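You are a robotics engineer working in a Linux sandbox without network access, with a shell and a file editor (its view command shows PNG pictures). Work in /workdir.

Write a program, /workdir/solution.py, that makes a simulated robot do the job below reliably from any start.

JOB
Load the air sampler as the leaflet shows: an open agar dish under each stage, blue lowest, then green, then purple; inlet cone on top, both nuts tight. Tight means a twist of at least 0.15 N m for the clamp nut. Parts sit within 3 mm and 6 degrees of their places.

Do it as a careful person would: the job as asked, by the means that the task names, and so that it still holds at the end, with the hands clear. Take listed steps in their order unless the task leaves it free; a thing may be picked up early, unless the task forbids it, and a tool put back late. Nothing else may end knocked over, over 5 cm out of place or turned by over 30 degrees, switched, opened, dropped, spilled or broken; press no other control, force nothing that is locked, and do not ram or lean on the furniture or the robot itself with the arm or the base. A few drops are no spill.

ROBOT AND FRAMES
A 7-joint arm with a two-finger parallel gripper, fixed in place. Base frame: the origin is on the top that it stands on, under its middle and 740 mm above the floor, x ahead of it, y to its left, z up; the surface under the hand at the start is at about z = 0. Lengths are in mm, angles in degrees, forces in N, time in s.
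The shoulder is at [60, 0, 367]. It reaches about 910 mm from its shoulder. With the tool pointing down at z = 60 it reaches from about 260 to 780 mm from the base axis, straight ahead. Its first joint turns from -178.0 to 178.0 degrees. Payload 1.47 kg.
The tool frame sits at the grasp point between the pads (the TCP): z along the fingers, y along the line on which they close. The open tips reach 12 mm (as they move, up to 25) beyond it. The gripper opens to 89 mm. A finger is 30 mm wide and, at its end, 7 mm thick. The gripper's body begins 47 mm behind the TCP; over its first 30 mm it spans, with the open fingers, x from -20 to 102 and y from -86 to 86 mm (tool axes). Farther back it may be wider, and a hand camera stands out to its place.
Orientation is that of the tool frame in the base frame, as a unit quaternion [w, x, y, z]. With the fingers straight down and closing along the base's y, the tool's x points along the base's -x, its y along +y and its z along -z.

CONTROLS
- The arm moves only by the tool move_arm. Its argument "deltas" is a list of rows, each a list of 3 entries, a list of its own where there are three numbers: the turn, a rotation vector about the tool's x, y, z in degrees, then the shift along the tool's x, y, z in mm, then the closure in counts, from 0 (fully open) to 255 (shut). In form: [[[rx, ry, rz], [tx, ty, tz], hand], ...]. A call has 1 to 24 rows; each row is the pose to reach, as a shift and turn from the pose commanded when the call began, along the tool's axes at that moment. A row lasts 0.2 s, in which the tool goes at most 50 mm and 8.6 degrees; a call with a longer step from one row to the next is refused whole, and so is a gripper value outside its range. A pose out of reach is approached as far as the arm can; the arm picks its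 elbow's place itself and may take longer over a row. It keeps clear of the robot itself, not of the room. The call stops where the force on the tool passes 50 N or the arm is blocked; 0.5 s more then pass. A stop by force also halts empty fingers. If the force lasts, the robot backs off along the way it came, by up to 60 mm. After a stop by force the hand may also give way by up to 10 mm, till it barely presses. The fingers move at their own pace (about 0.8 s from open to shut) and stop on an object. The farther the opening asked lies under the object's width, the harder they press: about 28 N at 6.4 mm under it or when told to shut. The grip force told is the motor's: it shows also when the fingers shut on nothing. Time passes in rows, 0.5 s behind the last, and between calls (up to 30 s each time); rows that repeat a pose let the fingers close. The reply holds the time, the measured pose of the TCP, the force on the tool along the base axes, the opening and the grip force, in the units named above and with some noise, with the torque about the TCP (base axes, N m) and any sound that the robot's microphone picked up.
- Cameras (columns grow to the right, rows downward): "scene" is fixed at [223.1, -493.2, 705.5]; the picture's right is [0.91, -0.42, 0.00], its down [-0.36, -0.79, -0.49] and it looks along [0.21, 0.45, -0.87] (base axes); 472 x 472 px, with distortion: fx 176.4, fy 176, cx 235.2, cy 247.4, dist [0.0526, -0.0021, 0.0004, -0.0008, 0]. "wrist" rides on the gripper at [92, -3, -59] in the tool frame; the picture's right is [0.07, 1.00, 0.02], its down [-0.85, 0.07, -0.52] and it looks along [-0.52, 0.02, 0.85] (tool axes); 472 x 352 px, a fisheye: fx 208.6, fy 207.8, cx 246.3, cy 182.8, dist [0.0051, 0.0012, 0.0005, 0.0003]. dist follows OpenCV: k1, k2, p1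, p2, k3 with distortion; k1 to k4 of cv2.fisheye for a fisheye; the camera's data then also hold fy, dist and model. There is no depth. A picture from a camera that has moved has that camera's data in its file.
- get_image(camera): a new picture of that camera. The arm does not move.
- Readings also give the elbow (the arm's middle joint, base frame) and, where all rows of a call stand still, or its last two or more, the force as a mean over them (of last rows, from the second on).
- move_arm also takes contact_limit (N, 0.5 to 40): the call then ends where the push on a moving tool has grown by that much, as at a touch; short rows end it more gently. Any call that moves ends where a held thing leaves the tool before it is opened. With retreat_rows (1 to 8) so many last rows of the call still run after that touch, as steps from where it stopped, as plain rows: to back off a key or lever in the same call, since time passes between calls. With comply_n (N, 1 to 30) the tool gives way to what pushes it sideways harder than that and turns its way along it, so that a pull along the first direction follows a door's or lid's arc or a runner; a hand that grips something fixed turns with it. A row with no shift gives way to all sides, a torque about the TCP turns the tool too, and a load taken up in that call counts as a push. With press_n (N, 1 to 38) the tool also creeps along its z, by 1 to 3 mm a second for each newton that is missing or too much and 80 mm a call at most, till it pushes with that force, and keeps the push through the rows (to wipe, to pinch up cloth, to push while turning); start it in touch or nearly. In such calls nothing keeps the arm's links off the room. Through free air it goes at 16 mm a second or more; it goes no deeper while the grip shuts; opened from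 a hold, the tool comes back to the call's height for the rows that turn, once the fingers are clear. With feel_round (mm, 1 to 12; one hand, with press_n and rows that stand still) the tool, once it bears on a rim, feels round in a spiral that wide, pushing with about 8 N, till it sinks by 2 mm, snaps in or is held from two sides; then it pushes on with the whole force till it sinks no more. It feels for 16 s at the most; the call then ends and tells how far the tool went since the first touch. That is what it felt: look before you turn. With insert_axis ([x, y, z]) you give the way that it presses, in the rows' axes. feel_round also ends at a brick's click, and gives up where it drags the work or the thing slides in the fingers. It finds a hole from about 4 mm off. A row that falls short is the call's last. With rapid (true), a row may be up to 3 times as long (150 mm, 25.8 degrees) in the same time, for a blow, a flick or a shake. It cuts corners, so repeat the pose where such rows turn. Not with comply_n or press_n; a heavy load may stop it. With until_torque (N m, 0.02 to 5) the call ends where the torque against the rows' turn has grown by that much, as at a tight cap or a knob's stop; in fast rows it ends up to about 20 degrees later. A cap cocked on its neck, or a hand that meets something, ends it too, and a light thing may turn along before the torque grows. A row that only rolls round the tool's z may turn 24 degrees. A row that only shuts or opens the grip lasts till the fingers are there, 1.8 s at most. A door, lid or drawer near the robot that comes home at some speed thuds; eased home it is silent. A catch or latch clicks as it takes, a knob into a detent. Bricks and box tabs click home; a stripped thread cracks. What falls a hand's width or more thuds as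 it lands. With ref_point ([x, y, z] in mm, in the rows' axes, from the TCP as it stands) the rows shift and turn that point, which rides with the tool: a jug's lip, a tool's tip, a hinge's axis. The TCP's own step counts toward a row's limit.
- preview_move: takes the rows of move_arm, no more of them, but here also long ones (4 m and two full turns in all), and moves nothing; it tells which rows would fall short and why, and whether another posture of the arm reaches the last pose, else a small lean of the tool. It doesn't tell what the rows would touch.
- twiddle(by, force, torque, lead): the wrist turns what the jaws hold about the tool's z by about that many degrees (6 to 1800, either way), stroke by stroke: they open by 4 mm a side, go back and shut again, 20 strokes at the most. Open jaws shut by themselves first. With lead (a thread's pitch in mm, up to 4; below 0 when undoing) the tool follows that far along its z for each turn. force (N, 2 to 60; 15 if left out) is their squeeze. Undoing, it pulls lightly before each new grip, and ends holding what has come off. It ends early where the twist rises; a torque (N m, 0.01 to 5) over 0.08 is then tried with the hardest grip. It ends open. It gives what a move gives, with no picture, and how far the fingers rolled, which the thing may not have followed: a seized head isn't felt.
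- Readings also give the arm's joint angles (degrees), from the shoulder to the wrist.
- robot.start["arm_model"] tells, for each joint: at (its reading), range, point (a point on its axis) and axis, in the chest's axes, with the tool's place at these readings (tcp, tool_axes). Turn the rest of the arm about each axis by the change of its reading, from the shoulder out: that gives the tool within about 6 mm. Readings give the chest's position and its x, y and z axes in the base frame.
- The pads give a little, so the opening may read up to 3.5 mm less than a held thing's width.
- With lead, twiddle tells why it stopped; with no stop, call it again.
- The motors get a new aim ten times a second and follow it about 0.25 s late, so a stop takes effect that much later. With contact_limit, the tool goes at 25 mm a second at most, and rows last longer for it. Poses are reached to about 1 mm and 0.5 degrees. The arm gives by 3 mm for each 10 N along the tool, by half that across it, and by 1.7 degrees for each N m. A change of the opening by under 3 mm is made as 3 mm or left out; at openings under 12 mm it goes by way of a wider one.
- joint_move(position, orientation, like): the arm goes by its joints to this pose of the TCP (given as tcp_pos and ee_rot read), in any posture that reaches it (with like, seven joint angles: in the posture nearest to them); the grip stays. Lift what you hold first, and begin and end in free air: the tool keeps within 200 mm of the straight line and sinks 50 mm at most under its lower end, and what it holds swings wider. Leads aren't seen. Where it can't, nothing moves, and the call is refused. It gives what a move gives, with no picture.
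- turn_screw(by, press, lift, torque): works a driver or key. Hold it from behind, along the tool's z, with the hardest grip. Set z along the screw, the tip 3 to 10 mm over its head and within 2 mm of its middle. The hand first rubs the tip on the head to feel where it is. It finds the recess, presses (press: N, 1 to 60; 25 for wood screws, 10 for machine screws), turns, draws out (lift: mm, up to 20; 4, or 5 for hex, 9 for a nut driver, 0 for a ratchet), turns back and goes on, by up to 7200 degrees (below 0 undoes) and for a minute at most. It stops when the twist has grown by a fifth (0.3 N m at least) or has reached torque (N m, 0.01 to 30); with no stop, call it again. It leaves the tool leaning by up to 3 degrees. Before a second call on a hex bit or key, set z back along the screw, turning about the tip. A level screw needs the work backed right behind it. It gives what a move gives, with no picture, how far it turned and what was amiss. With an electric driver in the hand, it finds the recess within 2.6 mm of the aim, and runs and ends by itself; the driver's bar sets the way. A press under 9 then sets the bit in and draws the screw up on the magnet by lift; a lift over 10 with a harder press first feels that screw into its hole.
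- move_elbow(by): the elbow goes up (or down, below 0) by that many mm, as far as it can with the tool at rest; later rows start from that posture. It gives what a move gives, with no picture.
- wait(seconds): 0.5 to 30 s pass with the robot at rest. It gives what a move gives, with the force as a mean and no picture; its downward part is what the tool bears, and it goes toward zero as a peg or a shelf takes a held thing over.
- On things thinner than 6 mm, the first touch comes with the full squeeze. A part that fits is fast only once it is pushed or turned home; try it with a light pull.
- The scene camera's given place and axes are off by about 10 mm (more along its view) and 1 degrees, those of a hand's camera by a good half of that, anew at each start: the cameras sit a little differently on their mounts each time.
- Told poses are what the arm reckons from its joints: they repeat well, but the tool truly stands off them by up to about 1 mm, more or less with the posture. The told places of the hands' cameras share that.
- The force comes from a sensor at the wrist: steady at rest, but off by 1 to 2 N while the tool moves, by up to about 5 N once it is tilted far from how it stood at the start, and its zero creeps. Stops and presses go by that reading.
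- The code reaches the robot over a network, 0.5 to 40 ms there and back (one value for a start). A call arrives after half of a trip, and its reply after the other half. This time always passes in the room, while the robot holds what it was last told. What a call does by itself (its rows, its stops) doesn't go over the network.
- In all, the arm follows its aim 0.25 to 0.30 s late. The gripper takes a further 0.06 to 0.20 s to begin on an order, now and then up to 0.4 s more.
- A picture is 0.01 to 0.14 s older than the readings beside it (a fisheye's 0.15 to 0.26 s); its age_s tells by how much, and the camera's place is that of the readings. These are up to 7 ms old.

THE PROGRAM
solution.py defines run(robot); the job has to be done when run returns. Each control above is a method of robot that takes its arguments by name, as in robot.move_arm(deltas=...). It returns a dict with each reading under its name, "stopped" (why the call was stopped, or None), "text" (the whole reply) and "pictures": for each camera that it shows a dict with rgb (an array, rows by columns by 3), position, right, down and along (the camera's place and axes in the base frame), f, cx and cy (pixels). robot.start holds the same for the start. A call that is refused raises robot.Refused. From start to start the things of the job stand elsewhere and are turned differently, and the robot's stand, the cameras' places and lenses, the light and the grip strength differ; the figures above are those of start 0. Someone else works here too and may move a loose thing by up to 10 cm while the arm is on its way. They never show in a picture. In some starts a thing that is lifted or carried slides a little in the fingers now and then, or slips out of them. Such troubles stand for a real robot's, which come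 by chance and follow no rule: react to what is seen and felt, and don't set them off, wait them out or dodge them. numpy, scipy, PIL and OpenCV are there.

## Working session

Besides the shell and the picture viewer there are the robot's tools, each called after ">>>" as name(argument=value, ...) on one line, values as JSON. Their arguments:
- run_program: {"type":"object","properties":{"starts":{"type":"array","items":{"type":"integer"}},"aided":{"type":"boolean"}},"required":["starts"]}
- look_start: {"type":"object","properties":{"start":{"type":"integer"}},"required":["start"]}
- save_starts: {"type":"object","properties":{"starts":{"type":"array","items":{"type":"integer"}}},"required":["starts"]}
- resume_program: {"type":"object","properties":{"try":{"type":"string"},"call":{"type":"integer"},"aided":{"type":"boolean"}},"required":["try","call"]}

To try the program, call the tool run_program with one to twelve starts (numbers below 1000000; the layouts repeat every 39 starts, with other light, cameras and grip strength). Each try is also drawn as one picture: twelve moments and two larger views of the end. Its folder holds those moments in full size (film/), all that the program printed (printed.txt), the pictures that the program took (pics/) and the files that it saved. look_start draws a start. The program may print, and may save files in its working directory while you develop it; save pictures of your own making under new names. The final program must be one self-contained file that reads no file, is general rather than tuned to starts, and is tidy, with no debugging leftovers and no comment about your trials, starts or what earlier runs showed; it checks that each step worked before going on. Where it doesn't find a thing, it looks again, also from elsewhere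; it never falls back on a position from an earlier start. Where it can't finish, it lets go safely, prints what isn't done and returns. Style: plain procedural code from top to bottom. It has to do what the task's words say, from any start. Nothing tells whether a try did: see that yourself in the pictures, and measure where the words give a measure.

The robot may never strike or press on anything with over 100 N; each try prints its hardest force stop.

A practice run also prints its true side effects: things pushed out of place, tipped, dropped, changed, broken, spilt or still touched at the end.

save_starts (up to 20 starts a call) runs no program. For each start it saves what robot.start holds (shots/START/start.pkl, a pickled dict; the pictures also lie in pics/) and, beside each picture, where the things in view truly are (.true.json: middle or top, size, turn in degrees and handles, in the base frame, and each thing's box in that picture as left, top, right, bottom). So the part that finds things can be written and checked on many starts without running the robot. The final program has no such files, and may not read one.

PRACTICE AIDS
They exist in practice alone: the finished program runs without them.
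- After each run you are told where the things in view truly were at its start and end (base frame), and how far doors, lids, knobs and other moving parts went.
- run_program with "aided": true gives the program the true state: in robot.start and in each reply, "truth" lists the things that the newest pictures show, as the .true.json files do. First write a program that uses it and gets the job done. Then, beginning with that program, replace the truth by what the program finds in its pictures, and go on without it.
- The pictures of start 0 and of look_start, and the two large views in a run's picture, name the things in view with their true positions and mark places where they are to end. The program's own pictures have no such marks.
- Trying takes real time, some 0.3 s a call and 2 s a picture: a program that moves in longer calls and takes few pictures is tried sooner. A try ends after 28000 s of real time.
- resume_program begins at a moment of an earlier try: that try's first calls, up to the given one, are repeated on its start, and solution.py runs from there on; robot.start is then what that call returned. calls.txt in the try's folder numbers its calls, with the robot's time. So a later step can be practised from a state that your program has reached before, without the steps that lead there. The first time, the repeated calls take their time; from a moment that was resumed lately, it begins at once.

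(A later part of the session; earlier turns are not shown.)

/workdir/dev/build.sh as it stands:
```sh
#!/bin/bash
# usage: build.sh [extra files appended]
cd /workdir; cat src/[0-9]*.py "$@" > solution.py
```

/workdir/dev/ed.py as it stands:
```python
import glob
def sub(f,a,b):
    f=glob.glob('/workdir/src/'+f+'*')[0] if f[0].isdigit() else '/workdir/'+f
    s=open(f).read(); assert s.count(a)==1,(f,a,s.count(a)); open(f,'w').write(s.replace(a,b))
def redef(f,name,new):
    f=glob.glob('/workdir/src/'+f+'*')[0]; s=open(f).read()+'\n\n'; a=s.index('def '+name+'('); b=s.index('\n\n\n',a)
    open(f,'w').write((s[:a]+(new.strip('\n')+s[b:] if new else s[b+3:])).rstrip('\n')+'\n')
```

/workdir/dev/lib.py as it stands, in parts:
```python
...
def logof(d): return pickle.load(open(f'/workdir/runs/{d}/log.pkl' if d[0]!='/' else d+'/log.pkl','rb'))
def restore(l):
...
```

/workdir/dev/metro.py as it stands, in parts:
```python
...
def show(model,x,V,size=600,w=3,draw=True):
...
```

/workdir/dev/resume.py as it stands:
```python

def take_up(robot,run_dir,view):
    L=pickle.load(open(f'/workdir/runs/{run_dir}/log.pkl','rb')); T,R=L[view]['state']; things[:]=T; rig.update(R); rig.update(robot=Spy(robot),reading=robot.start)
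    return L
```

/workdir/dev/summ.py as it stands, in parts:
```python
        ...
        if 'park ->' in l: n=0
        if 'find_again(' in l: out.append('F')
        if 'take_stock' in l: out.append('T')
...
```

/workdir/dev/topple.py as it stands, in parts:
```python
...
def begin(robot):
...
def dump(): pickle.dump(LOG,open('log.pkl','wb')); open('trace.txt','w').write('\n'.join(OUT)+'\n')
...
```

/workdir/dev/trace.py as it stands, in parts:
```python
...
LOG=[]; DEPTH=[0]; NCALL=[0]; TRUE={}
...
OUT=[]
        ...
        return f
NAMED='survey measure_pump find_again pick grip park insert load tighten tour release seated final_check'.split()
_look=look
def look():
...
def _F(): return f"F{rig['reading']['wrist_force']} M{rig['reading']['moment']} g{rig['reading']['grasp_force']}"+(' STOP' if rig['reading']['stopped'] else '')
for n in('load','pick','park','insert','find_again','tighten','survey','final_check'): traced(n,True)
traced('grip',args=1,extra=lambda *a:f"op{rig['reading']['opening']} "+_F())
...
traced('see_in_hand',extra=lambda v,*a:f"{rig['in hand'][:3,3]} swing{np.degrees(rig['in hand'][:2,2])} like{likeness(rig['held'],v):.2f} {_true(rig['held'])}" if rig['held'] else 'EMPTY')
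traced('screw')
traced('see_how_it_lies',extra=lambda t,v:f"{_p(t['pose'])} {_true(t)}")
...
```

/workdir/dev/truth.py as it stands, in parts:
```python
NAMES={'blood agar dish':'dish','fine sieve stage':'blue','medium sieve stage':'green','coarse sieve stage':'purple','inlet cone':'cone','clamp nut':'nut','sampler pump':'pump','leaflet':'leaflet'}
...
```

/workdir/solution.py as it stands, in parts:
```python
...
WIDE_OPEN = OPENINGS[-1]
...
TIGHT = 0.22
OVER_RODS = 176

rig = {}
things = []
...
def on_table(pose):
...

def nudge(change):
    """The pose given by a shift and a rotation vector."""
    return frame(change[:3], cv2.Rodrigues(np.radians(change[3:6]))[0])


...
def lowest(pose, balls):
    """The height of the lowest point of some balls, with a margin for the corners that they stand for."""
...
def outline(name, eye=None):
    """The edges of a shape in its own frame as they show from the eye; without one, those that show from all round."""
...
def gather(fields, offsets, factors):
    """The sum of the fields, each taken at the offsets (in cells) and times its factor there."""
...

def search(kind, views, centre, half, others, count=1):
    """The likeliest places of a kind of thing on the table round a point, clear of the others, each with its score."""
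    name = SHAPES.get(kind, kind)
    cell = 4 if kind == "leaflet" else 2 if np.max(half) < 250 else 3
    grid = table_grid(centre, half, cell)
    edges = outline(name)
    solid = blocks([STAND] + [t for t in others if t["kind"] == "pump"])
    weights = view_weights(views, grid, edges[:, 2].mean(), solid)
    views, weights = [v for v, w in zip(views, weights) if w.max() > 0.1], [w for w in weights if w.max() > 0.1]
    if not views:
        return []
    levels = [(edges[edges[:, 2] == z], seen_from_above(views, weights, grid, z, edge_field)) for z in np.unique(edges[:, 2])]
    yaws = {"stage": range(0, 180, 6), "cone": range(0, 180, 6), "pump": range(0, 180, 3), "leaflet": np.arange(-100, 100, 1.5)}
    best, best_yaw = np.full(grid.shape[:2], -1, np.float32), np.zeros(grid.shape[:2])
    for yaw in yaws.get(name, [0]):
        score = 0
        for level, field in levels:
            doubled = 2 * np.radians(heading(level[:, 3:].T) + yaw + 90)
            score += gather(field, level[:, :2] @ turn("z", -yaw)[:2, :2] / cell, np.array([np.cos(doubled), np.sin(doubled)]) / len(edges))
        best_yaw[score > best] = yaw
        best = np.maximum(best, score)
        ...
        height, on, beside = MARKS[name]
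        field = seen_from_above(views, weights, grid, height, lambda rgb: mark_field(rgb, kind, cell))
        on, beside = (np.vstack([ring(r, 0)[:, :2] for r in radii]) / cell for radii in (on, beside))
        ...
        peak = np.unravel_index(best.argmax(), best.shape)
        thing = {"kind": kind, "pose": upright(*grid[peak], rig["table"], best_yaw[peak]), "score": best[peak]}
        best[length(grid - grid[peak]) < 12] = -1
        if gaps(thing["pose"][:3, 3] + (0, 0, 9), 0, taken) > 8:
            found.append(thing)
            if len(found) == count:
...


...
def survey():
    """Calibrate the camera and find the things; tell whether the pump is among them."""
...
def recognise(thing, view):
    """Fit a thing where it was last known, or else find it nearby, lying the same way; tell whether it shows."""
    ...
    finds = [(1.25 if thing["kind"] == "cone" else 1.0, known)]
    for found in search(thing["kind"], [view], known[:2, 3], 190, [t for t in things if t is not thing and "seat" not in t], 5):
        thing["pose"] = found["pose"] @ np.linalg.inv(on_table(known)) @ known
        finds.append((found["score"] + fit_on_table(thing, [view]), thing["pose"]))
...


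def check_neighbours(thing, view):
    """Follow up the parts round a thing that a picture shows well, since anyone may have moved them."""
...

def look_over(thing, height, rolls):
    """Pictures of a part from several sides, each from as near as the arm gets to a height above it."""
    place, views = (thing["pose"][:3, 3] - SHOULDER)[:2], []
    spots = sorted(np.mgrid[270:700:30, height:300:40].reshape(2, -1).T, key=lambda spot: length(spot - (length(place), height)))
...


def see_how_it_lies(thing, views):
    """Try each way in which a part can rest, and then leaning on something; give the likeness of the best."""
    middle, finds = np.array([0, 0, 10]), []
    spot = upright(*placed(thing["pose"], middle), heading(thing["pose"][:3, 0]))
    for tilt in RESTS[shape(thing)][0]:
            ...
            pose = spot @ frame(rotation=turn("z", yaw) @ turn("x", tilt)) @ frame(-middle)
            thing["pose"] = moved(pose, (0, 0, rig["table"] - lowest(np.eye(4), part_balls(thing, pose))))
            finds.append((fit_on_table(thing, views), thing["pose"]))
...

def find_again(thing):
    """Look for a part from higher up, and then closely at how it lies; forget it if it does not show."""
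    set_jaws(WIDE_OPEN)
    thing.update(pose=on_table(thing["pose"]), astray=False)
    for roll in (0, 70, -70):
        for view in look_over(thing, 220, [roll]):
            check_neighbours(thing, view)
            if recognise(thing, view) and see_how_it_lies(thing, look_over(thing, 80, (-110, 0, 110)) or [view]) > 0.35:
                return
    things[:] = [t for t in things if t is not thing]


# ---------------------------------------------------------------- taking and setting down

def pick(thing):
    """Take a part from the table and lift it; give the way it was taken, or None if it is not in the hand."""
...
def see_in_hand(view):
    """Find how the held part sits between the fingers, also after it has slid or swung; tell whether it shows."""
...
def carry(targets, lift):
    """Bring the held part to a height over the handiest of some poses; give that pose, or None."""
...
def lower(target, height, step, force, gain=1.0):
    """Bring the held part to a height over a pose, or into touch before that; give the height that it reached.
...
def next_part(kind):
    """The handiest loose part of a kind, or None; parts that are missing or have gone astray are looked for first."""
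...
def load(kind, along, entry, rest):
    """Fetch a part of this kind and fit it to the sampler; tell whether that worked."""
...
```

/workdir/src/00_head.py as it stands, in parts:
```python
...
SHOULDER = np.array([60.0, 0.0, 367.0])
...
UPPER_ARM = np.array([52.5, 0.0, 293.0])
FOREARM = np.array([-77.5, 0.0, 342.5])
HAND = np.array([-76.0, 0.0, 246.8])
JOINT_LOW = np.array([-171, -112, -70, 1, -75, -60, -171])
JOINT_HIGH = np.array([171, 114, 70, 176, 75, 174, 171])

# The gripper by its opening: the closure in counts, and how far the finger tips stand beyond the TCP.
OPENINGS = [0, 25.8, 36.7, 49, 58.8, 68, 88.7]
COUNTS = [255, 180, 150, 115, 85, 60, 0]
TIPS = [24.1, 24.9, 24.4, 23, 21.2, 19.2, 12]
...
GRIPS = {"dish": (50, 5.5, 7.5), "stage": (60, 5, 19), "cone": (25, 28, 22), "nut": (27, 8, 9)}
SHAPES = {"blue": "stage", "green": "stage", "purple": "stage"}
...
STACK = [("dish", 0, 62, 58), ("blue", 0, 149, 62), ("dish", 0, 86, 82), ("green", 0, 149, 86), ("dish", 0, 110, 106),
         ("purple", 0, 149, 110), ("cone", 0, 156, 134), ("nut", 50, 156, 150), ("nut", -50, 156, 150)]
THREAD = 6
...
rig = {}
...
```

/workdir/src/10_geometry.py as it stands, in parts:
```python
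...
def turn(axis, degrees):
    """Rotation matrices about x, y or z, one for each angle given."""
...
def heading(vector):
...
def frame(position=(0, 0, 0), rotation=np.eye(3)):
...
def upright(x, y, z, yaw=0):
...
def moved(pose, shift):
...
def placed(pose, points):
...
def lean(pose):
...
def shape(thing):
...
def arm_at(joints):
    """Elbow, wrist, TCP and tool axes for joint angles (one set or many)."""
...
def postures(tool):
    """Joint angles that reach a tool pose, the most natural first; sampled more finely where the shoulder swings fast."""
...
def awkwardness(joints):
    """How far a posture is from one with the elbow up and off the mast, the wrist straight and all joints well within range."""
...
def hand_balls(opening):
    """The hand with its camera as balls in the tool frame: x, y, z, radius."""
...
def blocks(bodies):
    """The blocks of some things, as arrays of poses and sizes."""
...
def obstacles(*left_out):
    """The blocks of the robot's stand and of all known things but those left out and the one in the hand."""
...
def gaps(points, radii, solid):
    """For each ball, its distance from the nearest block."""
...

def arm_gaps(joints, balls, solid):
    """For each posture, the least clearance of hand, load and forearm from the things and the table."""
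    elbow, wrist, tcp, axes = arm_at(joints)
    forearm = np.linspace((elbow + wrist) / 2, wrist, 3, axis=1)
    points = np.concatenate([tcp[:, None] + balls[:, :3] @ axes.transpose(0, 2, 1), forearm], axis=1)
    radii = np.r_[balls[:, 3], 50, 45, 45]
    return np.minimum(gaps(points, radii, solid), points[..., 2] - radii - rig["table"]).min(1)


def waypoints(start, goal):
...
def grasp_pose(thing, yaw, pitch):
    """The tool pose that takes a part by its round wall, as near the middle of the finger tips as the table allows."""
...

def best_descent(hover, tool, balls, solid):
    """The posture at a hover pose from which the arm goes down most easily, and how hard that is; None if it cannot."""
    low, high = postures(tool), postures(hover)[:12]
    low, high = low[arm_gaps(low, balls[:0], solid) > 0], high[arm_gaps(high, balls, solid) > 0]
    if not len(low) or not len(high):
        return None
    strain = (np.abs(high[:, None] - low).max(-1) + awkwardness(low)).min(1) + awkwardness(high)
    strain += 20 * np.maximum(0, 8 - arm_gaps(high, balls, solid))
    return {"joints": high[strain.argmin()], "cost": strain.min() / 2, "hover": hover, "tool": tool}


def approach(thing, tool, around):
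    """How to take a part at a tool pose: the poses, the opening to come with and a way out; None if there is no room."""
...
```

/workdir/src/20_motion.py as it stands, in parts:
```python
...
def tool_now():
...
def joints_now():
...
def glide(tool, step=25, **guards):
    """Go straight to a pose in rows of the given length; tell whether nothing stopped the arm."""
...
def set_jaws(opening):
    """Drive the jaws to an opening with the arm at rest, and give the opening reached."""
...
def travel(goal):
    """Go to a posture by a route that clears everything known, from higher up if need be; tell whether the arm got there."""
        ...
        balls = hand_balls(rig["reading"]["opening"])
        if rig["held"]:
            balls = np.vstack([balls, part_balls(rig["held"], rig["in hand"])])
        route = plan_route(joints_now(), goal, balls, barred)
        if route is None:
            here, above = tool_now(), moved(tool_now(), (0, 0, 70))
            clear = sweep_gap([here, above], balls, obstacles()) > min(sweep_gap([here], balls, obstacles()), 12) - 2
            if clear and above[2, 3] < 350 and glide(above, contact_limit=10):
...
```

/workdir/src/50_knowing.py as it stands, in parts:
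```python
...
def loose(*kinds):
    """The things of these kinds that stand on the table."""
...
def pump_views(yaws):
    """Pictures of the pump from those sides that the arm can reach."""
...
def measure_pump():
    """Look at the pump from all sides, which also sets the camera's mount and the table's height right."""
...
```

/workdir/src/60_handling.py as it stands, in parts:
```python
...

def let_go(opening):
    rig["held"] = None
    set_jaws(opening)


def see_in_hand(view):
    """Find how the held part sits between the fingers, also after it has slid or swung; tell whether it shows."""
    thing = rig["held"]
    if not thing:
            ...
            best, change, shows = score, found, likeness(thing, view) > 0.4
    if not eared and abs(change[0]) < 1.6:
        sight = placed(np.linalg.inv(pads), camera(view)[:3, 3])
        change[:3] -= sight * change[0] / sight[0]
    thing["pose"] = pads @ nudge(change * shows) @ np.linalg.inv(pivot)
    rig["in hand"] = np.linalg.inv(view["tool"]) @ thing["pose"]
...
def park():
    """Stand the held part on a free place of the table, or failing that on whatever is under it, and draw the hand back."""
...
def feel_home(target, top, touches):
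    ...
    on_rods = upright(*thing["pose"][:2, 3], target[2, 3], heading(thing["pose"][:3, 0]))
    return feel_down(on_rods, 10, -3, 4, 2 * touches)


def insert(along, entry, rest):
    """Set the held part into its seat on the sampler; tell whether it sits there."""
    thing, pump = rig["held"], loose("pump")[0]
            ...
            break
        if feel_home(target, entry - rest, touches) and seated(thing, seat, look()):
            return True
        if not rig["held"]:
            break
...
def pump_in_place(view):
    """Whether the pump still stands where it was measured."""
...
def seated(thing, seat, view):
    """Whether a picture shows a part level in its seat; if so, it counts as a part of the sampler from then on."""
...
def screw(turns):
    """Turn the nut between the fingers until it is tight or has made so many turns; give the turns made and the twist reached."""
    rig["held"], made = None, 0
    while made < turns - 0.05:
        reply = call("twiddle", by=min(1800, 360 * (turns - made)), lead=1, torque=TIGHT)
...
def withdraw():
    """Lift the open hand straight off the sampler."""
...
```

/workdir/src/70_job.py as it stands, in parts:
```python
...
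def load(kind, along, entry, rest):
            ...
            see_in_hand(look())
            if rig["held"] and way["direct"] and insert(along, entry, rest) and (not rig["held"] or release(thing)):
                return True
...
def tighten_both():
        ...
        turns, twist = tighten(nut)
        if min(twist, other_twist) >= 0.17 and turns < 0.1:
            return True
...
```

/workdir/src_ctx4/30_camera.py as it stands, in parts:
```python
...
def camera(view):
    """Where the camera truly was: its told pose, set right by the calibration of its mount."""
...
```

View /workdir/dev/v.png

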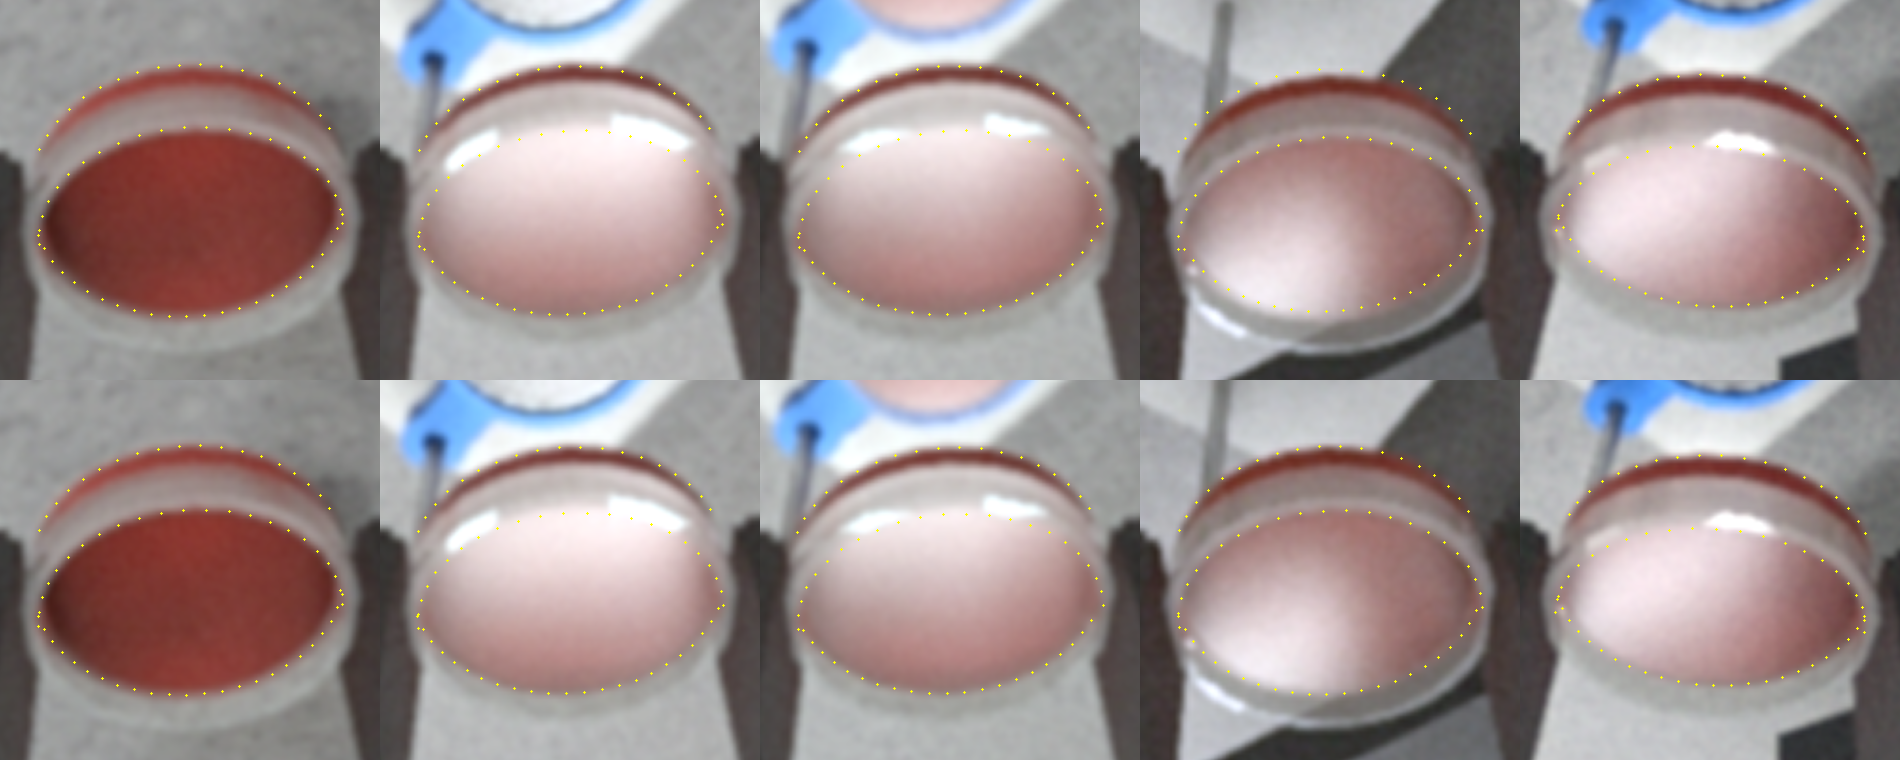

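```bash
cd /workdir/dev && python3 tr.py 025_start35 378 425 r | cut -c1-200; python3 - <<'E'
from lib import *
L=logof('025_start35')
for i,l in enumerate(L):
    if 385<=l['call']<=420:
        v=restore(l); q=l['q'][None]; e,w,t,a=arm_at(q)
        print(i,l['call'],l['tag'],q[0],'el',e[0].round(),'wr',w[0].round(),'tcp',t[0].round(),'lean',round(lean(l['tool'])),[(x['kind'],round(arm_gaps(q,hand_balls(43),blocks([x]))[0])) for x in things if x['kind'] in('pump','cone','leaflet')])
print([(t['name'],t['centre'],t.get('size')) for l in L for t in l['truth'] or [] if t['name'] not in NAMES][:1])
E
grep -h "leant\|touched\|bump" ../runs/0*/trace.txt | cut -c1-150 | head; grep -l "leant" ../runs/0*/trace.txt
```

```text
380 see_in_hand(view76) -> True [-0.6 0.5 32.3] swing[-0.8 -0.] like0.62 ERR[-0.3 -0.5 1.1] yaw0.0 tilt2
380 pump_in_place(view76) -> True off[0.22, -0.42, 0.08] like0.71 ERR[0.3 0.4 -0.6] yaw-0.2 tilt0
      pecks 0.9[0.2 -0.4]
383 feel_down() -> True (6, -3, 3.0, 5)
385 seated(nut, [50. 0. 150.] y-30.0 l0.0, view77) -> True off[-0.2 -0.3 0.5 0.2 -1.1 -0.2] like0.57 ERR[0.1 -0.3 0.4] yaw0.0 tilt0
385 insert -> True
386 ! twiddle fingers rolled: 1130.0 | strokes: 7 [613.6, 167.9, 173.8] op 40.8 g 0.1
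387 ! twiddle fingers rolled: 850.0 | strokes: 6 [613.0, 167.8, 171.4] op 40.4 g 0.0
387 screw(5.50) -> ['5.50', '0']
391 seated(nut, [50. 0. 144.5] y-30.0 l0.0, view78) -> True off[0.4 0.3 0.1 -0.2 0.4 0.] like0.84 ERR[0.1 -0.3 -0.1] yaw0.0 tilt0
391 load(nut, -50, 156, 150)
391 grasps(nut) -> [21]
396 recognise(nut, view79) -> True [823.5 315.6 -6.6] y-1.1 l0.0 like0.87 ERR[0.5 -0.4 -0.6] yaw0.0 tilt0
401 recognise(nut, view80) -> True [823.5 315.7 -6.6] y-1.1 l0.0 like0.76 ERR[0.5 -0.3 -0.6] yaw0.0 tilt0
402 ! move_arm the forearm leant on something, up to 6 N [812.2, 308.3, 32.9] op 43.6 g 0.1
403 ! move_arm the forearm leant on something, up to 15 N [816.3, 310.1, 30.9] op 43.6 g 0.1
404 ! move_arm the forearm leant on something, up to 21 N [771.7, 289.2, 77.9] op 43.6 g 0.0
404 grip(nut) -> False op43.6 F[-0.2, -0.6, -0.7] g0.0
404 pick -> None
404 grasps(nut) -> [21]
408 recognise(nut, view81) -> True [823.5 315.9 -6.4] y-0.7 l0.0 like0.86 ERR[0.5 -0.1 -0.4] yaw0.0 tilt0
413 recognise(nut, view82) -> True [823.3 315.9 -6.4] y-0.7 l0.0 like0.79 ERR[0.3 -0.1 -0.4] yaw0.0 tilt0
417 grip(nut) -> True op25.2 F[-0.4, -0.3, -0.7] g14.8
417 pick -> way cost223 lean145 direct=False
419 see_in_hand(view83) -> True [-9.1 0.3 33.] swing[34.9 0.] like0.72 ERR[-0.1 -0.5 0.8] yaw0.0 tilt2
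419 park()
424 see_in_hand(view84) -> True [-9.2 0.5 32.9] swing[35.2 0.] like0.70 ERR[0.6 -0.6 0.8] yaw0.0 tilt4
77 385 load insert [ 17.   31.    0.2 100.2  -1.   49.3 -44.1] el [247.  57. 591.] wr [542. 149. 424.] tcp [613. 169. 176.] lean 179 [('pump', 18), ('leaflet', 159), ('cone', 16)]
78 391 load release [ 33.9  28.3 -20.6  97.3  12.6  57.5 127.6] el [222.  86. 602.] wr [542. 154. 476.] tcp [613. 168. 228.] lean 179 [('pump', 57), ('leaflet', 210), ('cone', 34)]
79 396 load pick [18.2 63.1  5.1 76.   0.   6.3 -7.8] el [329.  93. 453.] wr [589. 208. 246.] tcp [774. 291.  87.] lean 145 [('pump', 61), ('leaflet', 66), ('cone', 59)]
80 401 load pick grip [ 17.9  77.3   7.1  56.3  -1.1  12.  -10.7] el [341.  98. 381.] wr [618. 219. 202.] tcp [802. 305.  43.] lean 145 [('pump', 23), ('leaflet', 23), ('cone', 23)]
81 408 load pick [26.5 63.1 -4.6 76.1  3.2  6.1  3.7] el [317. 123. 453.] wr [581. 227. 245.] tcp [771. 298.  86.] lean 145 [('pump', 66), ('leaflet', 66), ('cone', 66)]
82 413 load pick grip [25.6 77.3 -4.6 56.4  2.9 11.5  4.2] el [330. 125. 380.] wr [610. 237. 201.] tcp [800. 309.  42.] lean 145 [('pump', 21), ('leaflet', 21), ('cone', 21)]
83 419 load [25.2 71.6 -4.3 56.5  2.7 17.3  3.7] el [328. 122. 410.] wr [623. 240. 260.] tcp [813. 312. 101.] lean 145 [('pump', 80), ('leaflet', 80), ('cone', 80)]
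[('cover slip carton', [419.0, -548.0, 5.0], [55.0, 55.0, 22.0])]
 402  674.3       ! move_arm the forearm leant on something, up to 6 N [812.2, 308.3, 32.9] op 43.6 g 0.1
 403  675.7       ! move_arm the forearm leant on something, up to 15 N [816.3, 310.1, 30.9] op 43.6 g 0.1
 404  677.0       ! move_arm the forearm leant on something, up to 21 N [771.7, 289.2, 77.9] op 43.6 g 0.0
../runs/025_start35/trace.txt
```

```bash
cd /workdir && ls runs/025_start35/film runs/025_start35/pics | head -20; cat > dev/e8.py <<'E'

def run(robot):
    take_up(robot,'025_start35',80)
    r=robot.get_image(camera='scene'); pickle.dump((r['pictures']['scene'],joints_now()),open('scene.pkl','wb')); print(joints_now(),arm_at(joints_now())[:3])
E
dev/build.sh dev/truth.py dev/trace.py dev/resume.py dev/e8.py
```

```text
runs/025_start35/film:
00_0s.png
01_24s.png
02_87s.png
03_114s.png
04_145s.png
05_182s.png
06_262s.png
07_325s.png
08_408s.png
09_508s.png
10_808s.png
11_967s.png

runs/025_start35/pics:
000_scene.json
000_scene.png
000_wrist.json
000_wrist.png
010_wrist.json
```

>>> resume_program(try="025_start35", call=402, aided=true)

```text
start 35: the program ran to its end; ended at 676 s after 1 calls; force stops 0; side effects: sampler nut1 is still touched; picture: runs/033_start35/film.png
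truly, at the start (base frame, mm): blood agar dish middle [668.0, 324.0, 0.0], turned -47.0 degrees; fine sieve stage middle [307.0, 166.0, 6.0], turned 4.0 degrees; blood agar dish middle [717.0, 100.0, 0.0], turned 51.0 degrees; medium sieve stage middle [381.0, -72.0, 6.0], turned -143.0 degrees; blood agar dish middle [478.0, 414.0, 0.0], turned -75.0 degrees; coarse sieve stage middle [190.0, 16.0, 6.0], turned -36.0 degrees; inlet cone middle [462.0, -208.0, 19.0], turned -96.0 degrees; clamp nut middle [823.0, 316.0, 2.0], turned 139.0 degrees; clamp nut middle [727.0, 190.0, 2.0], turned -21.0 degrees; leaflet middle [816.0, -41.0, 126.0], turned -134.0 degrees; sampler pump middle [606.0, 118.0, 72.0], turned -98.0 degrees
truly, at the end (base frame, mm): fine sieve stage middle [606.0, 119.0, 68.0], turned 82.0 degrees; medium sieve stage middle [606.0, 119.0, 92.0], turned -98.0 degrees; coarse sieve stage middle [606.0, 119.0, 116.0], turned 81.0 degrees; inlet cone middle [606.0, 119.0, 152.0], turned -99.0 degrees; clamp nut middle [823.0, 316.0, 2.0], turned 139.0 degrees; clamp nut middle [613.0, 168.0, 146.0], turned -154.0 degrees; sampler pump middle [606.0, 118.0, 72.0], turned -98.0 degrees; leaflet middle [816.0, -41.0, 126.0], turned -134.0 degrees; reagent jar middle [1231.0, 337.0, 45.0], turned -122.0 degrees
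[ 18.5  82.8   7.1  47.5  -1.1  15.1 -10.9] (array([339.8, 100.5, 352. ]), array([627. , 222.7, 191.1]), array([811.8, 308.7,  32.6]))
```

```bash
cd /workdir && python3 - <<'E'
import cv2,glob
im=cv2.imread('runs/033_start35/film.png'); print(im.shape)
h=im.shape[0]
cv2.imwrite('dev/v.png',im[int(h*.55):])
E
```

```text
(1000, 1280, 3)
```

View /workdir/dev/v.png

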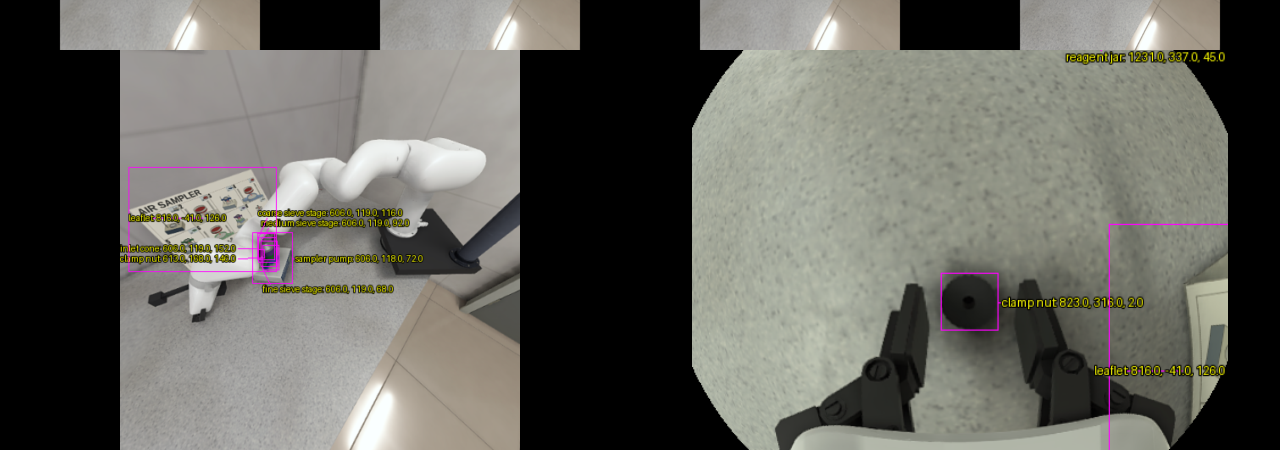

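```bash
cd /workdir && rm -rf src_ctx5 && cp -r src src_ctx5 && cat dev/p5.py
cd dev && python3 - <<'E'
from ed import *
redef('10','arm_at','''
def link_axes(joints):
    """The axes of the base and of each link for joint angles (one set or many)."""
    axes = [np.eye(3)]
    for i, axis in enumerate("zyzyzyz"):
        axes.append(axes[-1] @ turn(axis, joints[..., i] + 180 * (i == 6)))
    return axes


def arm_at(joints):
    """Elbow, wrist, TCP and tool axes for joint angles."""
    axes = link_axes(joints)
    elbow = SHOULDER + axes[3] @ UPPER_ARM
    wrist = elbow + axes[4] @ FOREARM
    return elbow, wrist, wrist + axes[6] @ HAND, axes[7]
''')
redef('10','arm_gaps','''
def arm_gaps(joints, balls, solid):
    """For each posture, the least clearance of hand, load and forearm from the things and the table."""
    _, wrist, tcp, axes = arm_at(joints)
    forearm = wrist[:, None] + FOREARM_BALLS[:, :3] @ link_axes(joints)[5].transpose(0, 2, 1)
    points = np.concatenate([tcp[:, None] + balls[:, :3] @ axes.transpose(0, 2, 1), forearm], axis=1)
    radii = np.r_[balls[:, 3], FOREARM_BALLS[:, 3]]
    return np.minimum(gaps(points, radii, solid), points[..., 2] - radii - rig["table"]).min(1)
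''')
sub('00','''JOINT_HIGH = np.array([171, 114, 70, 176, 75, 174, 171])
''','''JOINT_HIGH = np.array([171, 114, 70, 176, 75, 174, 171])

# The forearm as balls, counted from the wrist: x, y, z, radius.
FOREARM_BALLS = np.array([(0, y, z, 48) for y in (-32, 0, 32) for z in (0, -55, -110)] + [(0, 0, -170, 55), (0, 0, -230, 60)])
''')
redef('10','best_descent','''
def best_descent(hover, tool, balls, solid):
    """The posture at a hover pose from which the arm goes down most easily, and how hard that is; None if it cannot."""
    low, high = postures(tool), postures(hover)[:24]
    if not len(low) or not len(high):
        return None
    low = low[np.abs(high[:, None] - low).max(-1).argmin(1)]
    room = np.minimum(arm_gaps(high, balls, solid), arm_gaps(low, balls[:0], solid) / 2)
    strain = np.abs(high - low).max(1) + awkwardness(low) + awkwardness(high) + 20 * np.maximum(0, 8 - room)
    best = np.where(room > 0, strain, np.inf).argmin()
    return {"joints": high[best], "cost": strain[best] / 2, "hover": hover, "tool": tool} if room[best] > 0 else None
''')
sub('60','''    if not eared and abs(change[0]) < 1.6:
        sight = placed(np.linalg.inv(pads), camera(view)[:3, 3])
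        change[:3] -= sight * change[0] / sight[0]
''','''    if not eared:
        # A round part's distance from the camera is hard to see; it seldom slides sideways, and not upward.
        sight = placed(np.linalg.inv(pads), camera(view)[:3, 3])
        sideways, upward = change[[0, 2]] / sight[[0, 2]]
        change[:3] -= sight * (sideways if abs(change[0]) < 1.6 else max(0, min(sideways, upward)))
''')
E
python3 q3.py over; time python3 p5.py | tail -45
```

```text
from lib import *
import lib
# grasp availability on every layout from saved truth
from collections import Counter
C=Counter()
for d in runs('01[4578]*'):
    L=logof(d); i=next((i for i,l in enumerate(L) if 'load' in l['tag']),None)
    if i is None: continue
    restore(L[i]); out=[]
    for t in loose(*GRIPS,*SHAPES):
        t0=time.time(); w=grasps(t)
        if not w or not w[0]['direct']: out.append(f"{t['kind']}:{len(w)}/{round(w[0]['cost']) if w else 0}/{180-round(lean(w[0]['tool'])) if w else ''}")
    print(d.split('start')[1],*out,end=' | ')
over 163 fails 0 xy [0.7  1.25 1.66] z [-0.96 -0.37  0.38  1.25  2.79] lean [0.3 1.  5.5] like [0.44 0.55 0.82]
    015_start12 20 True 0.71 [0.36 0.42 2.79] 2.8
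    025_start2 45 True 0.61 [-0.55 -1.41  1.98] 0.8
    017_start19 42 True 0.56 [ 0.11 -0.66  2.19] 0.2
    018_start32 44 True 0.82 [ 1.36 -0.53  1.34] 0.5
0 blue:48/248/35 | 1 purple:18/271/35 | 2 green:44/289/0 | 3 | 4 purple:45/227/35 | 5 blue:54/243/35 purple:51/223/35 | 6 nut:9/251/35 | 6 nut:9/251/35 | 7 purple:24/243/35 | 7 purple:24/243/35 | 8 | 9 | 10 green:10/300/60 | 10 green:10/300/60 | 11 blue:26/234/35 green:45/215/20 | 12 nut:36/224/35 | 13 | 14 green:50/220/20 | 15 blue:47/220/20 | 15 blue:47/219/20 | 16 | 17 blue:40/255/35 | 18 purple:46/279/35 nut:76/196/20 | 19 purple:42/222/35 | 20 blue:40/263/35 green:32/287/0 | 21 blue:43/220/35 | 21 blue:43/220/35 | 22 green:49/276/20 | 23 | 24 green:38/273/20 | 25 green:28/258/35 | 25 green:28/257/35 | 26 green:70/258/35 | 27 blue:46/224/35 | 28 purple:42/283/35 | 29 | 30 blue:42/276/35 purple:19/286/50 | 31 nut:35/231/20 | 32 purple:53/255/35 | 33 | 34 nut:63/210/20 | 
real	6m58.639s
user	6m53.466s
sys	0m2.226s
```

```bash
cd /workdir/dev && python3 - <<'E'
from ed import *
redef('60','let_go','''
def let_go(opening):
    """Open the jaws, at first only so far that a part between them cannot jump aside."""
    rig["held"] = None
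    if rig["reading"]["grasp_force"] > 5:
        set_jaws(rig["reading"]["opening"] + 3)
    set_jaws(opening)
''')
sub('60','''    """Set the held part into its seat on the sampler; tell whether it sits there."""''','''    """Set the held part into its seat on the sampler and leave it; tell whether it sits there."""''')
sub('60','''seated(thing, seat, look()):
            return True
        if not rig["held"]:''','''seated(thing, seat, look()):
            return release(thing, seat)
        if not rig["held"]:''')
sub('60','''    if rig["held"]:
        return False
    let_go(GRIPS[shape(thing)][0] + 12)
    withdraw()
    return seated(thing, seat, look())
''','''    return not rig["held"] and release(thing, seat)
''')
redef('60','release','''
def release(thing, seat):
    """Take the hand off a part, a nut being run down to just above the cone first; tell whether it shows in its seat."""
    if thing["kind"] == "nut" and rig["held"]:
        roll = np.clip(160 - joints_now()[6], 0, 120)
        glide(tool_now() @ upright(0, 0, roll / 360, roll))
        let_go(GRIPS["nut"][0] + 9)
        seat = moved(seat, (0, 0, -roll / 360 - screw(THREAD - 0.5 - roll / 360)[0]))
    let_go(GRIPS[shape(thing)][0] + 12)
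    withdraw()
    if seated(thing, seat, look()):
        return True
    if thing["kind"] == "dish":
        centre_dish(seat)
    return any(seated(thing, seat, view) for view in pump_views((90, 270)))
''')
sub('60','''    rig["held"], made = None, 0
''','''    made = 0
''')
redef('60','tighten','''
def reach_round(kind, seat, yaw):
    """Put the open fingers round a part in its seat, at this angle to the rods; tell whether they got there."""
    pump = loose("pump")[0]["pose"]
    balls = hand_balls(set_jaws(GRIPS[kind][0] + 11))
    tools = [grasp_pose({"kind": kind, "pose": pump @ seat}, heading(pump[:3, 0]) + side, 0) for side in (yaw, yaw + 180)]
    ways = [best_descent(moved(tool, (0, 0, rig["table"] + 232 - tool[2, 3])), tool, balls, obstacles()) for tool in tools]
    for way in sorted(filter(None, ways), key=lambda way: way["cost"]):
        if travel(way["joints"]) and pump_in_place(look()):
            return glide(way["tool"], 4, contact_limit=5)
    return False


def centre_dish(seat):
    """Push a dish to the middle of its seat by shutting the jaws on it from two sides."""
    for yaw in (40, -40):
        if reach_round("dish", seat, yaw):
            set_jaws(GRIPS["dish"][0] - 4)
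            let_go(GRIPS["dish"][0] + 11)
        withdraw()


def tighten(nut):
    """Screw a nut on its rod tight; give the turns made and the twist reached."""
    result = screw(THREAD + 3) if reach_round("nut", nut["seat"], 0) else (0, 0)
    nut["seat"][2, 3] = max(nut["seat"][2, 3] - result[0], STACK[-1][3] - THREAD)
    withdraw()
    return result
''')
sub('70','''insert(along, entry, rest) and (not rig["held"] or release(thing)):''','''insert(along, entry, rest):''')
sub('70','''            if rig["held"]:
                park()
            if not way["direct"]:
                continue
            measure_pump()
''','''            blocked = bool(rig["held"])
            if blocked:
                park()
            if not way["direct"]:
                continue
            if measure_pump() and blocked and kind in SHAPES:
                centre_dish(upright(0, 0, rest - 4))
''')
sub('70','turns < 0.1','turns < 0.25')
E
cd ..; sed -i "s/for n in('load','pick'/for n in('centre_dish','load','pick'/; s/release seated final_check/release seated centre_dish/" dev/trace.py; sed -i "s/traced('screw')/traced('screw'); traced('reach_round',args=1)/" dev/trace.py; sed -i "s/        if 'find_again(' in l/        if 'centre_dish(' in l: out.append('C')\n        if 'find_again(' in l/" dev/summ.py
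cat > dev/e8.py <<'E'

def run(robot):
    take_up(robot,'025_start5',60)
    def st(tag):
        look(); r=rig['reading']; print(tag,r['time'],r['tcp_pos'],r['wrist_force'],r['opening'],[(t['name'][:3],*map(int,t['centre'])) for t in LOG[-1]['truth'] if 85<t['centre'][2]<120 or 'pump' in t['name']])
    t=rig['held']; seat=np.linalg.inv(loose('pump')[0]['pose'])@t['pose']; seat=upright(0,0,106)
    sj=set_jaws
    def sj2(o):
        r=sj(o); st(f'jaws{o}'); return r
    globals()['set_jaws']=sj2
    print(release(t,seat))
    globals()['set_jaws']=sj
    # push the dish aside, then centre it
    for d in ((3,0),(0,-3)):
        reach_round('dish',seat,0); sj(44); glide(tool_now()@frame((*d,0)),1); st('pushed'); let_go(62); withdraw(); st('left')
        centre_dish(seat); st('centred')
    print('\n'.join(l for l in OUT if '!' in l))
E
dev/build.sh dev/truth.py dev/trace.py dev/resume.py dev/e8.py
```

```text
(no output)
```

>>> resume_program(try="025_start5", call=298, aided=true)

```text
start 5: the program ran to its end; ended at 545 s after 90 calls; force stops 0; side effects: none; picture: runs/034_start5/film.png
truly, at the start (base frame, mm): blood agar dish middle [328.0, 204.0, 0.0], turned -85.0 degrees; fine sieve stage middle [216.0, -115.0, 6.0], turned -142.0 degrees; blood agar dish middle [693.0, 241.0, 0.0], turned -2.0 degrees; medium sieve stage middle [297.0, -195.0, 6.0], turned 75.0 degrees; blood agar dish middle [592.0, 75.0, 0.0], turned 78.0 degrees; coarse sieve stage middle [188.0, 65.0, 6.0], turned -172.0 degrees; inlet cone middle [163.0, -407.0, 19.0], turned 7.0 degrees; clamp nut middle [575.0, 264.0, 2.0], turned 13.0 degrees; clamp nut middle [551.0, 176.0, 2.0], turned -135.0 degrees; sampler pump middle [461.0, 17.0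, 72.0], turned -138.0 degrees
truly, at the end (base frame, mm): fine sieve stage middle [461.0, 17.0, 68.0], turned -138.0 degrees; medium sieve stage middle [461.0, 18.0, 92.0], turned -137.0 degrees; blood agar dish middle [462.0, 17.0, 106.0], turned 88.0 degrees; coarse sieve stage middle [188.0, 65.0, 6.0], turned -172.0 degrees; inlet cone middle [163.0, -407.0, 19.0], turned 7.0 degrees; clamp nut middle [575.0, 264.0, 2.0], turned 13.0 degrees; clamp nut middle [551.0, 176.0, 2.0], turned -135.0 degrees; sampler pump middle [461.0, 17.0, 72.0], turned -138.0 degrees; leaflet middle [579.0, -267.0, 127.0], turned -146.0 degrees
jaws53.0 425.3 [460.8, 17.2, 126.8] [0.4, -0.1, 0.2] 53.0 [('med', 461, 17, 92), ('blo', 461, 16, 106), ('sam', 461, 17, 72)]
jaws62 427.7 [460.8, 17.2, 126.8] [0.3, 0.1, 0.2] 61.9 [('med', 461, 17, 92), ('blo', 461, 16, 106), ('sam', 461, 17, 72)]
True
pushed 446.3 [463.3, 18.3, 128.1] [0.1, 0.3, 0.6] 48.3 [('med', 462, 17, 92), ('blo', 463, 18, 107), ('sam', 461, 17, 72)]
left 452.4 [464.0, 18.1, 227.4] [0.2, 0.1, 0.1] 62.9 [('med', 462, 17, 92), ('blo', 462, 18, 106), ('sam', 461, 17, 72)]
centred 488.4 [460.7, 16.2, 227.6] [0.0, 0.1, 0.0] 61.2 [('med', 462, 17, 92), ('blo', 462, 16, 106), ('sam', 461, 17, 72)]
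pushed 503.3 [459.0, 18.7, 128.4] [1.7, -1.0, 2.9] 48.3 [('med', 461, 18, 92), ('blo', 459, 19, 106), ('sam', 461, 17, 72)]
left 509.4 [458.3, 19.0, 228.0] [0.3, -0.1, 0.2] 62.9 [('med', 461, 18, 92), ('blo', 459, 19, 106), ('sam', 461, 17, 72)]
centred 545.0 [460.5, 16.3, 228.2] [0.1, -0.2, 0.4] 60.9 [('med', 461, 18, 92), ('blo', 462, 17, 106), ('sam', 461, 17, 72)]
```

```bash
cd /workdir && python3 - <<'E'
import sys; sys.path.insert(0,'dev')
from ed import *
sub('60','10, -3, 4, 2 * touches)','10, -3, 4, touches)')
E
cat > dev/e8.py <<'E'

def run(robot):
    take_up(robot,'025_start1',65)
    t=rig['held']
    print(release(t,upright(50,0,150)))
    print('\n'.join(l[:200] for l in OUT))
E
dev/build.sh dev/truth.py dev/trace.py dev/resume.py dev/e8.py
```

```text
(no output)
```

>>> resume_program(try="025_start1", call=339, aided=true)

```text
start 1: the program ran to its end; ended at 614 s after 10 calls; force stops 0; side effects: none; picture: runs/035_start1/film.png
truly, at the start (base frame, mm): blood agar dish middle [300.0, 347.0, -1.0], turned 119.0 degrees; fine sieve stage middle [394.0, -23.0, 5.0], turned -62.0 degrees; blood agar dish middle [85.0, 550.0, -1.0], turned 132.0 degrees; medium sieve stage middle [191.0, -289.0, 5.0], turned -118.0 degrees; blood agar dish middle [238.0, 423.0, -1.0], turned 70.0 degrees; coarse sieve stage middle [174.0, -5.0, 5.0], turned -59.0 degrees; inlet cone middle [373.0, -223.0, 18.0], turned -71.0 degrees; clamp nut middle [231.0, 548.0, 1.0], turned -67.0 degrees; clamp nut middle [331.0, 535.0, 1.0], turned -22.0 degrees; sampler pump middle [306.0, 169.0, 71.0], turned -73.0 degrees; leaflet middle [504.0, 211.0, 125.0], turned -73.0 degrees
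truly, at the end (base frame, mm): fine sieve stage middle [305.0, 170.0, 67.0], turned 107.0 degrees; medium sieve stage middle [306.0, 169.0, 91.0], turned 107.0 degrees; coarse sieve stage middle [306.0, 170.0, 115.0], turned 107.0 degrees; inlet cone middle [306.0, 169.0, 152.0], turned -73.0 degrees; clamp nut middle [291.0, 217.0, 146.0], turned -166.0 degrees; sampler pump middle [306.0, 169.0, 71.0], turned -73.0 degrees; leaflet middle [504.0, 211.0, 125.0], turned -73.0 degrees
True
   4  487.6   ! twiddle fingers rolled: 1000.0 | strokes: 7 [291.5, 218.1, 173.4] op 40.0 g 0.1
   5  550.4   ! twiddle fingers rolled: 860.0 | strokes: 6 [291.3, 218.2, 172.3] op 39.2 g 0.1
   5  610.1 screw(5.17) -> ['5.17', '0'] 
  10  614.4 seated(nut@[291.  216.9 143.4] y-98.0 l1.9, [ 50.    0.  144.5] y0.0 l0.0, view0) -> True off[ 0.4  0.7 -0.1  0.1  0.1  0. ] like0.80 ERR[0.3 0.6 0.5] yaw-0.0 tilt0
```

```bash
cd /workdir/dev && python3 - <<'E'
from ed import *
sub('00','OVER_RODS = 176\n','OVER_RODS = 176\nPUMP_TOP = 46\n')
sub('10','''def nudge(change):''','''def level_of(pose):
    """The height over the table of what a loose part lies on: the table itself, or the pump's top."""
    return PUMP_TOP * (pose[2, 3] - rig["table"] > PUMP_TOP - 8)


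def nudge(change):''')
sub('40','''def search(kind, views, centre, half, others, count=1):
    """The likeliest places of a kind of thing on the table round a point, clear of the others, each with its score."""''','''def search(kind, views, centre, half, others, count=1, level=0):
    """The likeliest places of a kind of thing round a point, at a level over the table and clear of the others, with their scores."""''')
sub('40','''    edges = outline(name)
    solid''','''    edges = outline(name) + (0, 0, level, 0, 0, 0)
    solid''')
sub('40','''    levels = [(edges[edges''','''    layers = [(edges[edges''')
sub('40','''        for level, field in levels:
            doubled = 2 * np.radians(heading(level[:, 3:].T) + yaw + 90)
            score += gather(field, level[:, :2] @''','''        for layer, field in layers:
            doubled = 2 * np.radians(heading(layer[:, 3:].T) + yaw + 90)
            score += gather(field, layer[:, :2] @''')
sub('40','grid, height, lambda rgb','grid, level + height, lambda rgb')
sub('40','upright(*grid[peak], rig["table"], best_yaw[peak])','upright(*grid[peak], rig["table"] + level, best_yaw[peak])')
sub('40','''        if gaps(thing["pose"][:3, 3] + (0, 0, 9), 0, taken) > 8:
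''','''        above, below = gaps(thing["pose"][:3, 3] + [(0, 0, 9), (0, 0, -2)], 0, taken)
        if above > 8 and (below < 0 or not level):
''')
sub('50','''    for found in search(thing["kind"], [view], known[:2, 3], 190, [t for t in things if t is not thing and "seat" not in t], 5):
        thing["pose"] = found["pose"] @''','''    others = [t for t in things if t is not thing and "seat" not in t]
    for found in search(thing["kind"], [view], known[:2, 3], 190, others, 5, level_of(known)):
        thing["pose"] = on_table(found["pose"]) @''')
sub('50','''    middle, finds = np.array([0, 0, 10]), []
''','''    middle, floor, finds = np.array([0, 0, 10]), rig["table"] + level_of(thing["pose"]), []
''')
sub('50','(0, 0, rig["table"] - lowest(np.eye(4)','(0, 0, floor - lowest(np.eye(4)')
redef('50','find_again','''
def find_again(thing):
    """Look for a part on the table and on the pump, and then closely at how it lies; forget it if it does not show."""
    set_jaws(WIDE_OPEN)
    last, thing["astray"] = on_table(thing["pose"]), False
    for roll in (0, 70, -70):
        for view in look_over(last, 220, [roll]):
            check_neighbours(thing, view)
            for level in (0, PUMP_TOP):
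                thing["pose"] = moved(last, (0, 0, level))
                if recognise(thing, view) and see_how_it_lies(thing, look_over(thing["pose"], 80 + level, (-110, 0, 110)) or [view]) > 0.35:
                    return
    things[:] = [t for t in things if t is not thing]
''')
sub('50','''def look_over(thing, height, rolls):
    """Pictures of a part from several sides, each from as near as the arm gets to a height above it."""
    place, views = (thing["pose"][:3, 3] - SHOULDER)[:2], []''','''def look_over(pose, height, rolls):
    """Pictures of a place from several sides, each from as near as the arm gets to a height above it."""
    place, views = (pose[:3, 3] - SHOULDER)[:2], []''')
E
cd ..; cat > dev/e9.py <<'E'

def run(robot):
    begin(robot); rng=np.random.default_rng(int(abs(robot.start['tcp_pos'][1])*10))
    def onto_pump(kind,x,y):
        for _ in range(4):
            t=next_part(kind); w=pick(t)
            if not w: continue
            see_in_hand(look())
            if not w['direct']: park(); continue
            P=loose('pump')[0]['pose']; s=rng.choice([-1,1],2)
            T=carry([P@upright(x*s[0],y*s[1],46,a) for a in range(0,360,10)],130)
            if T is None: rig['held'] and park(); continue
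            lower(T,8,5,4); lower(T,-3,1.5,3); let_go(GRIPS[kind][0]+9); withdraw(); look()
            print('put',kind,round(rig['reading']['time']),[(x['centre'],x['tilt']) for x in LOG[-1]['truth'] if NAMES.get(x['name'])==kind and 35<x['centre'][2]<58])
            t.update(pose=on_table(P),astray=True); return
    try:
        survey()
        for k,step in enumerate(STACK):
            if k==4: onto_pump('dish',45,42)
            if k==7: onto_pump('nut',10,49)
            if k==8: onto_pump('nut',55,36)
            print(step,load(*step),round(rig['reading']['time']))
    finally: dump()
E
dev/build.sh dev/truth.py dev/trace.py dev/topple.py dev/e9.py; python3 -c "import ast;ast.parse(open('solution.py').read())"
```

```text
(no output)
```

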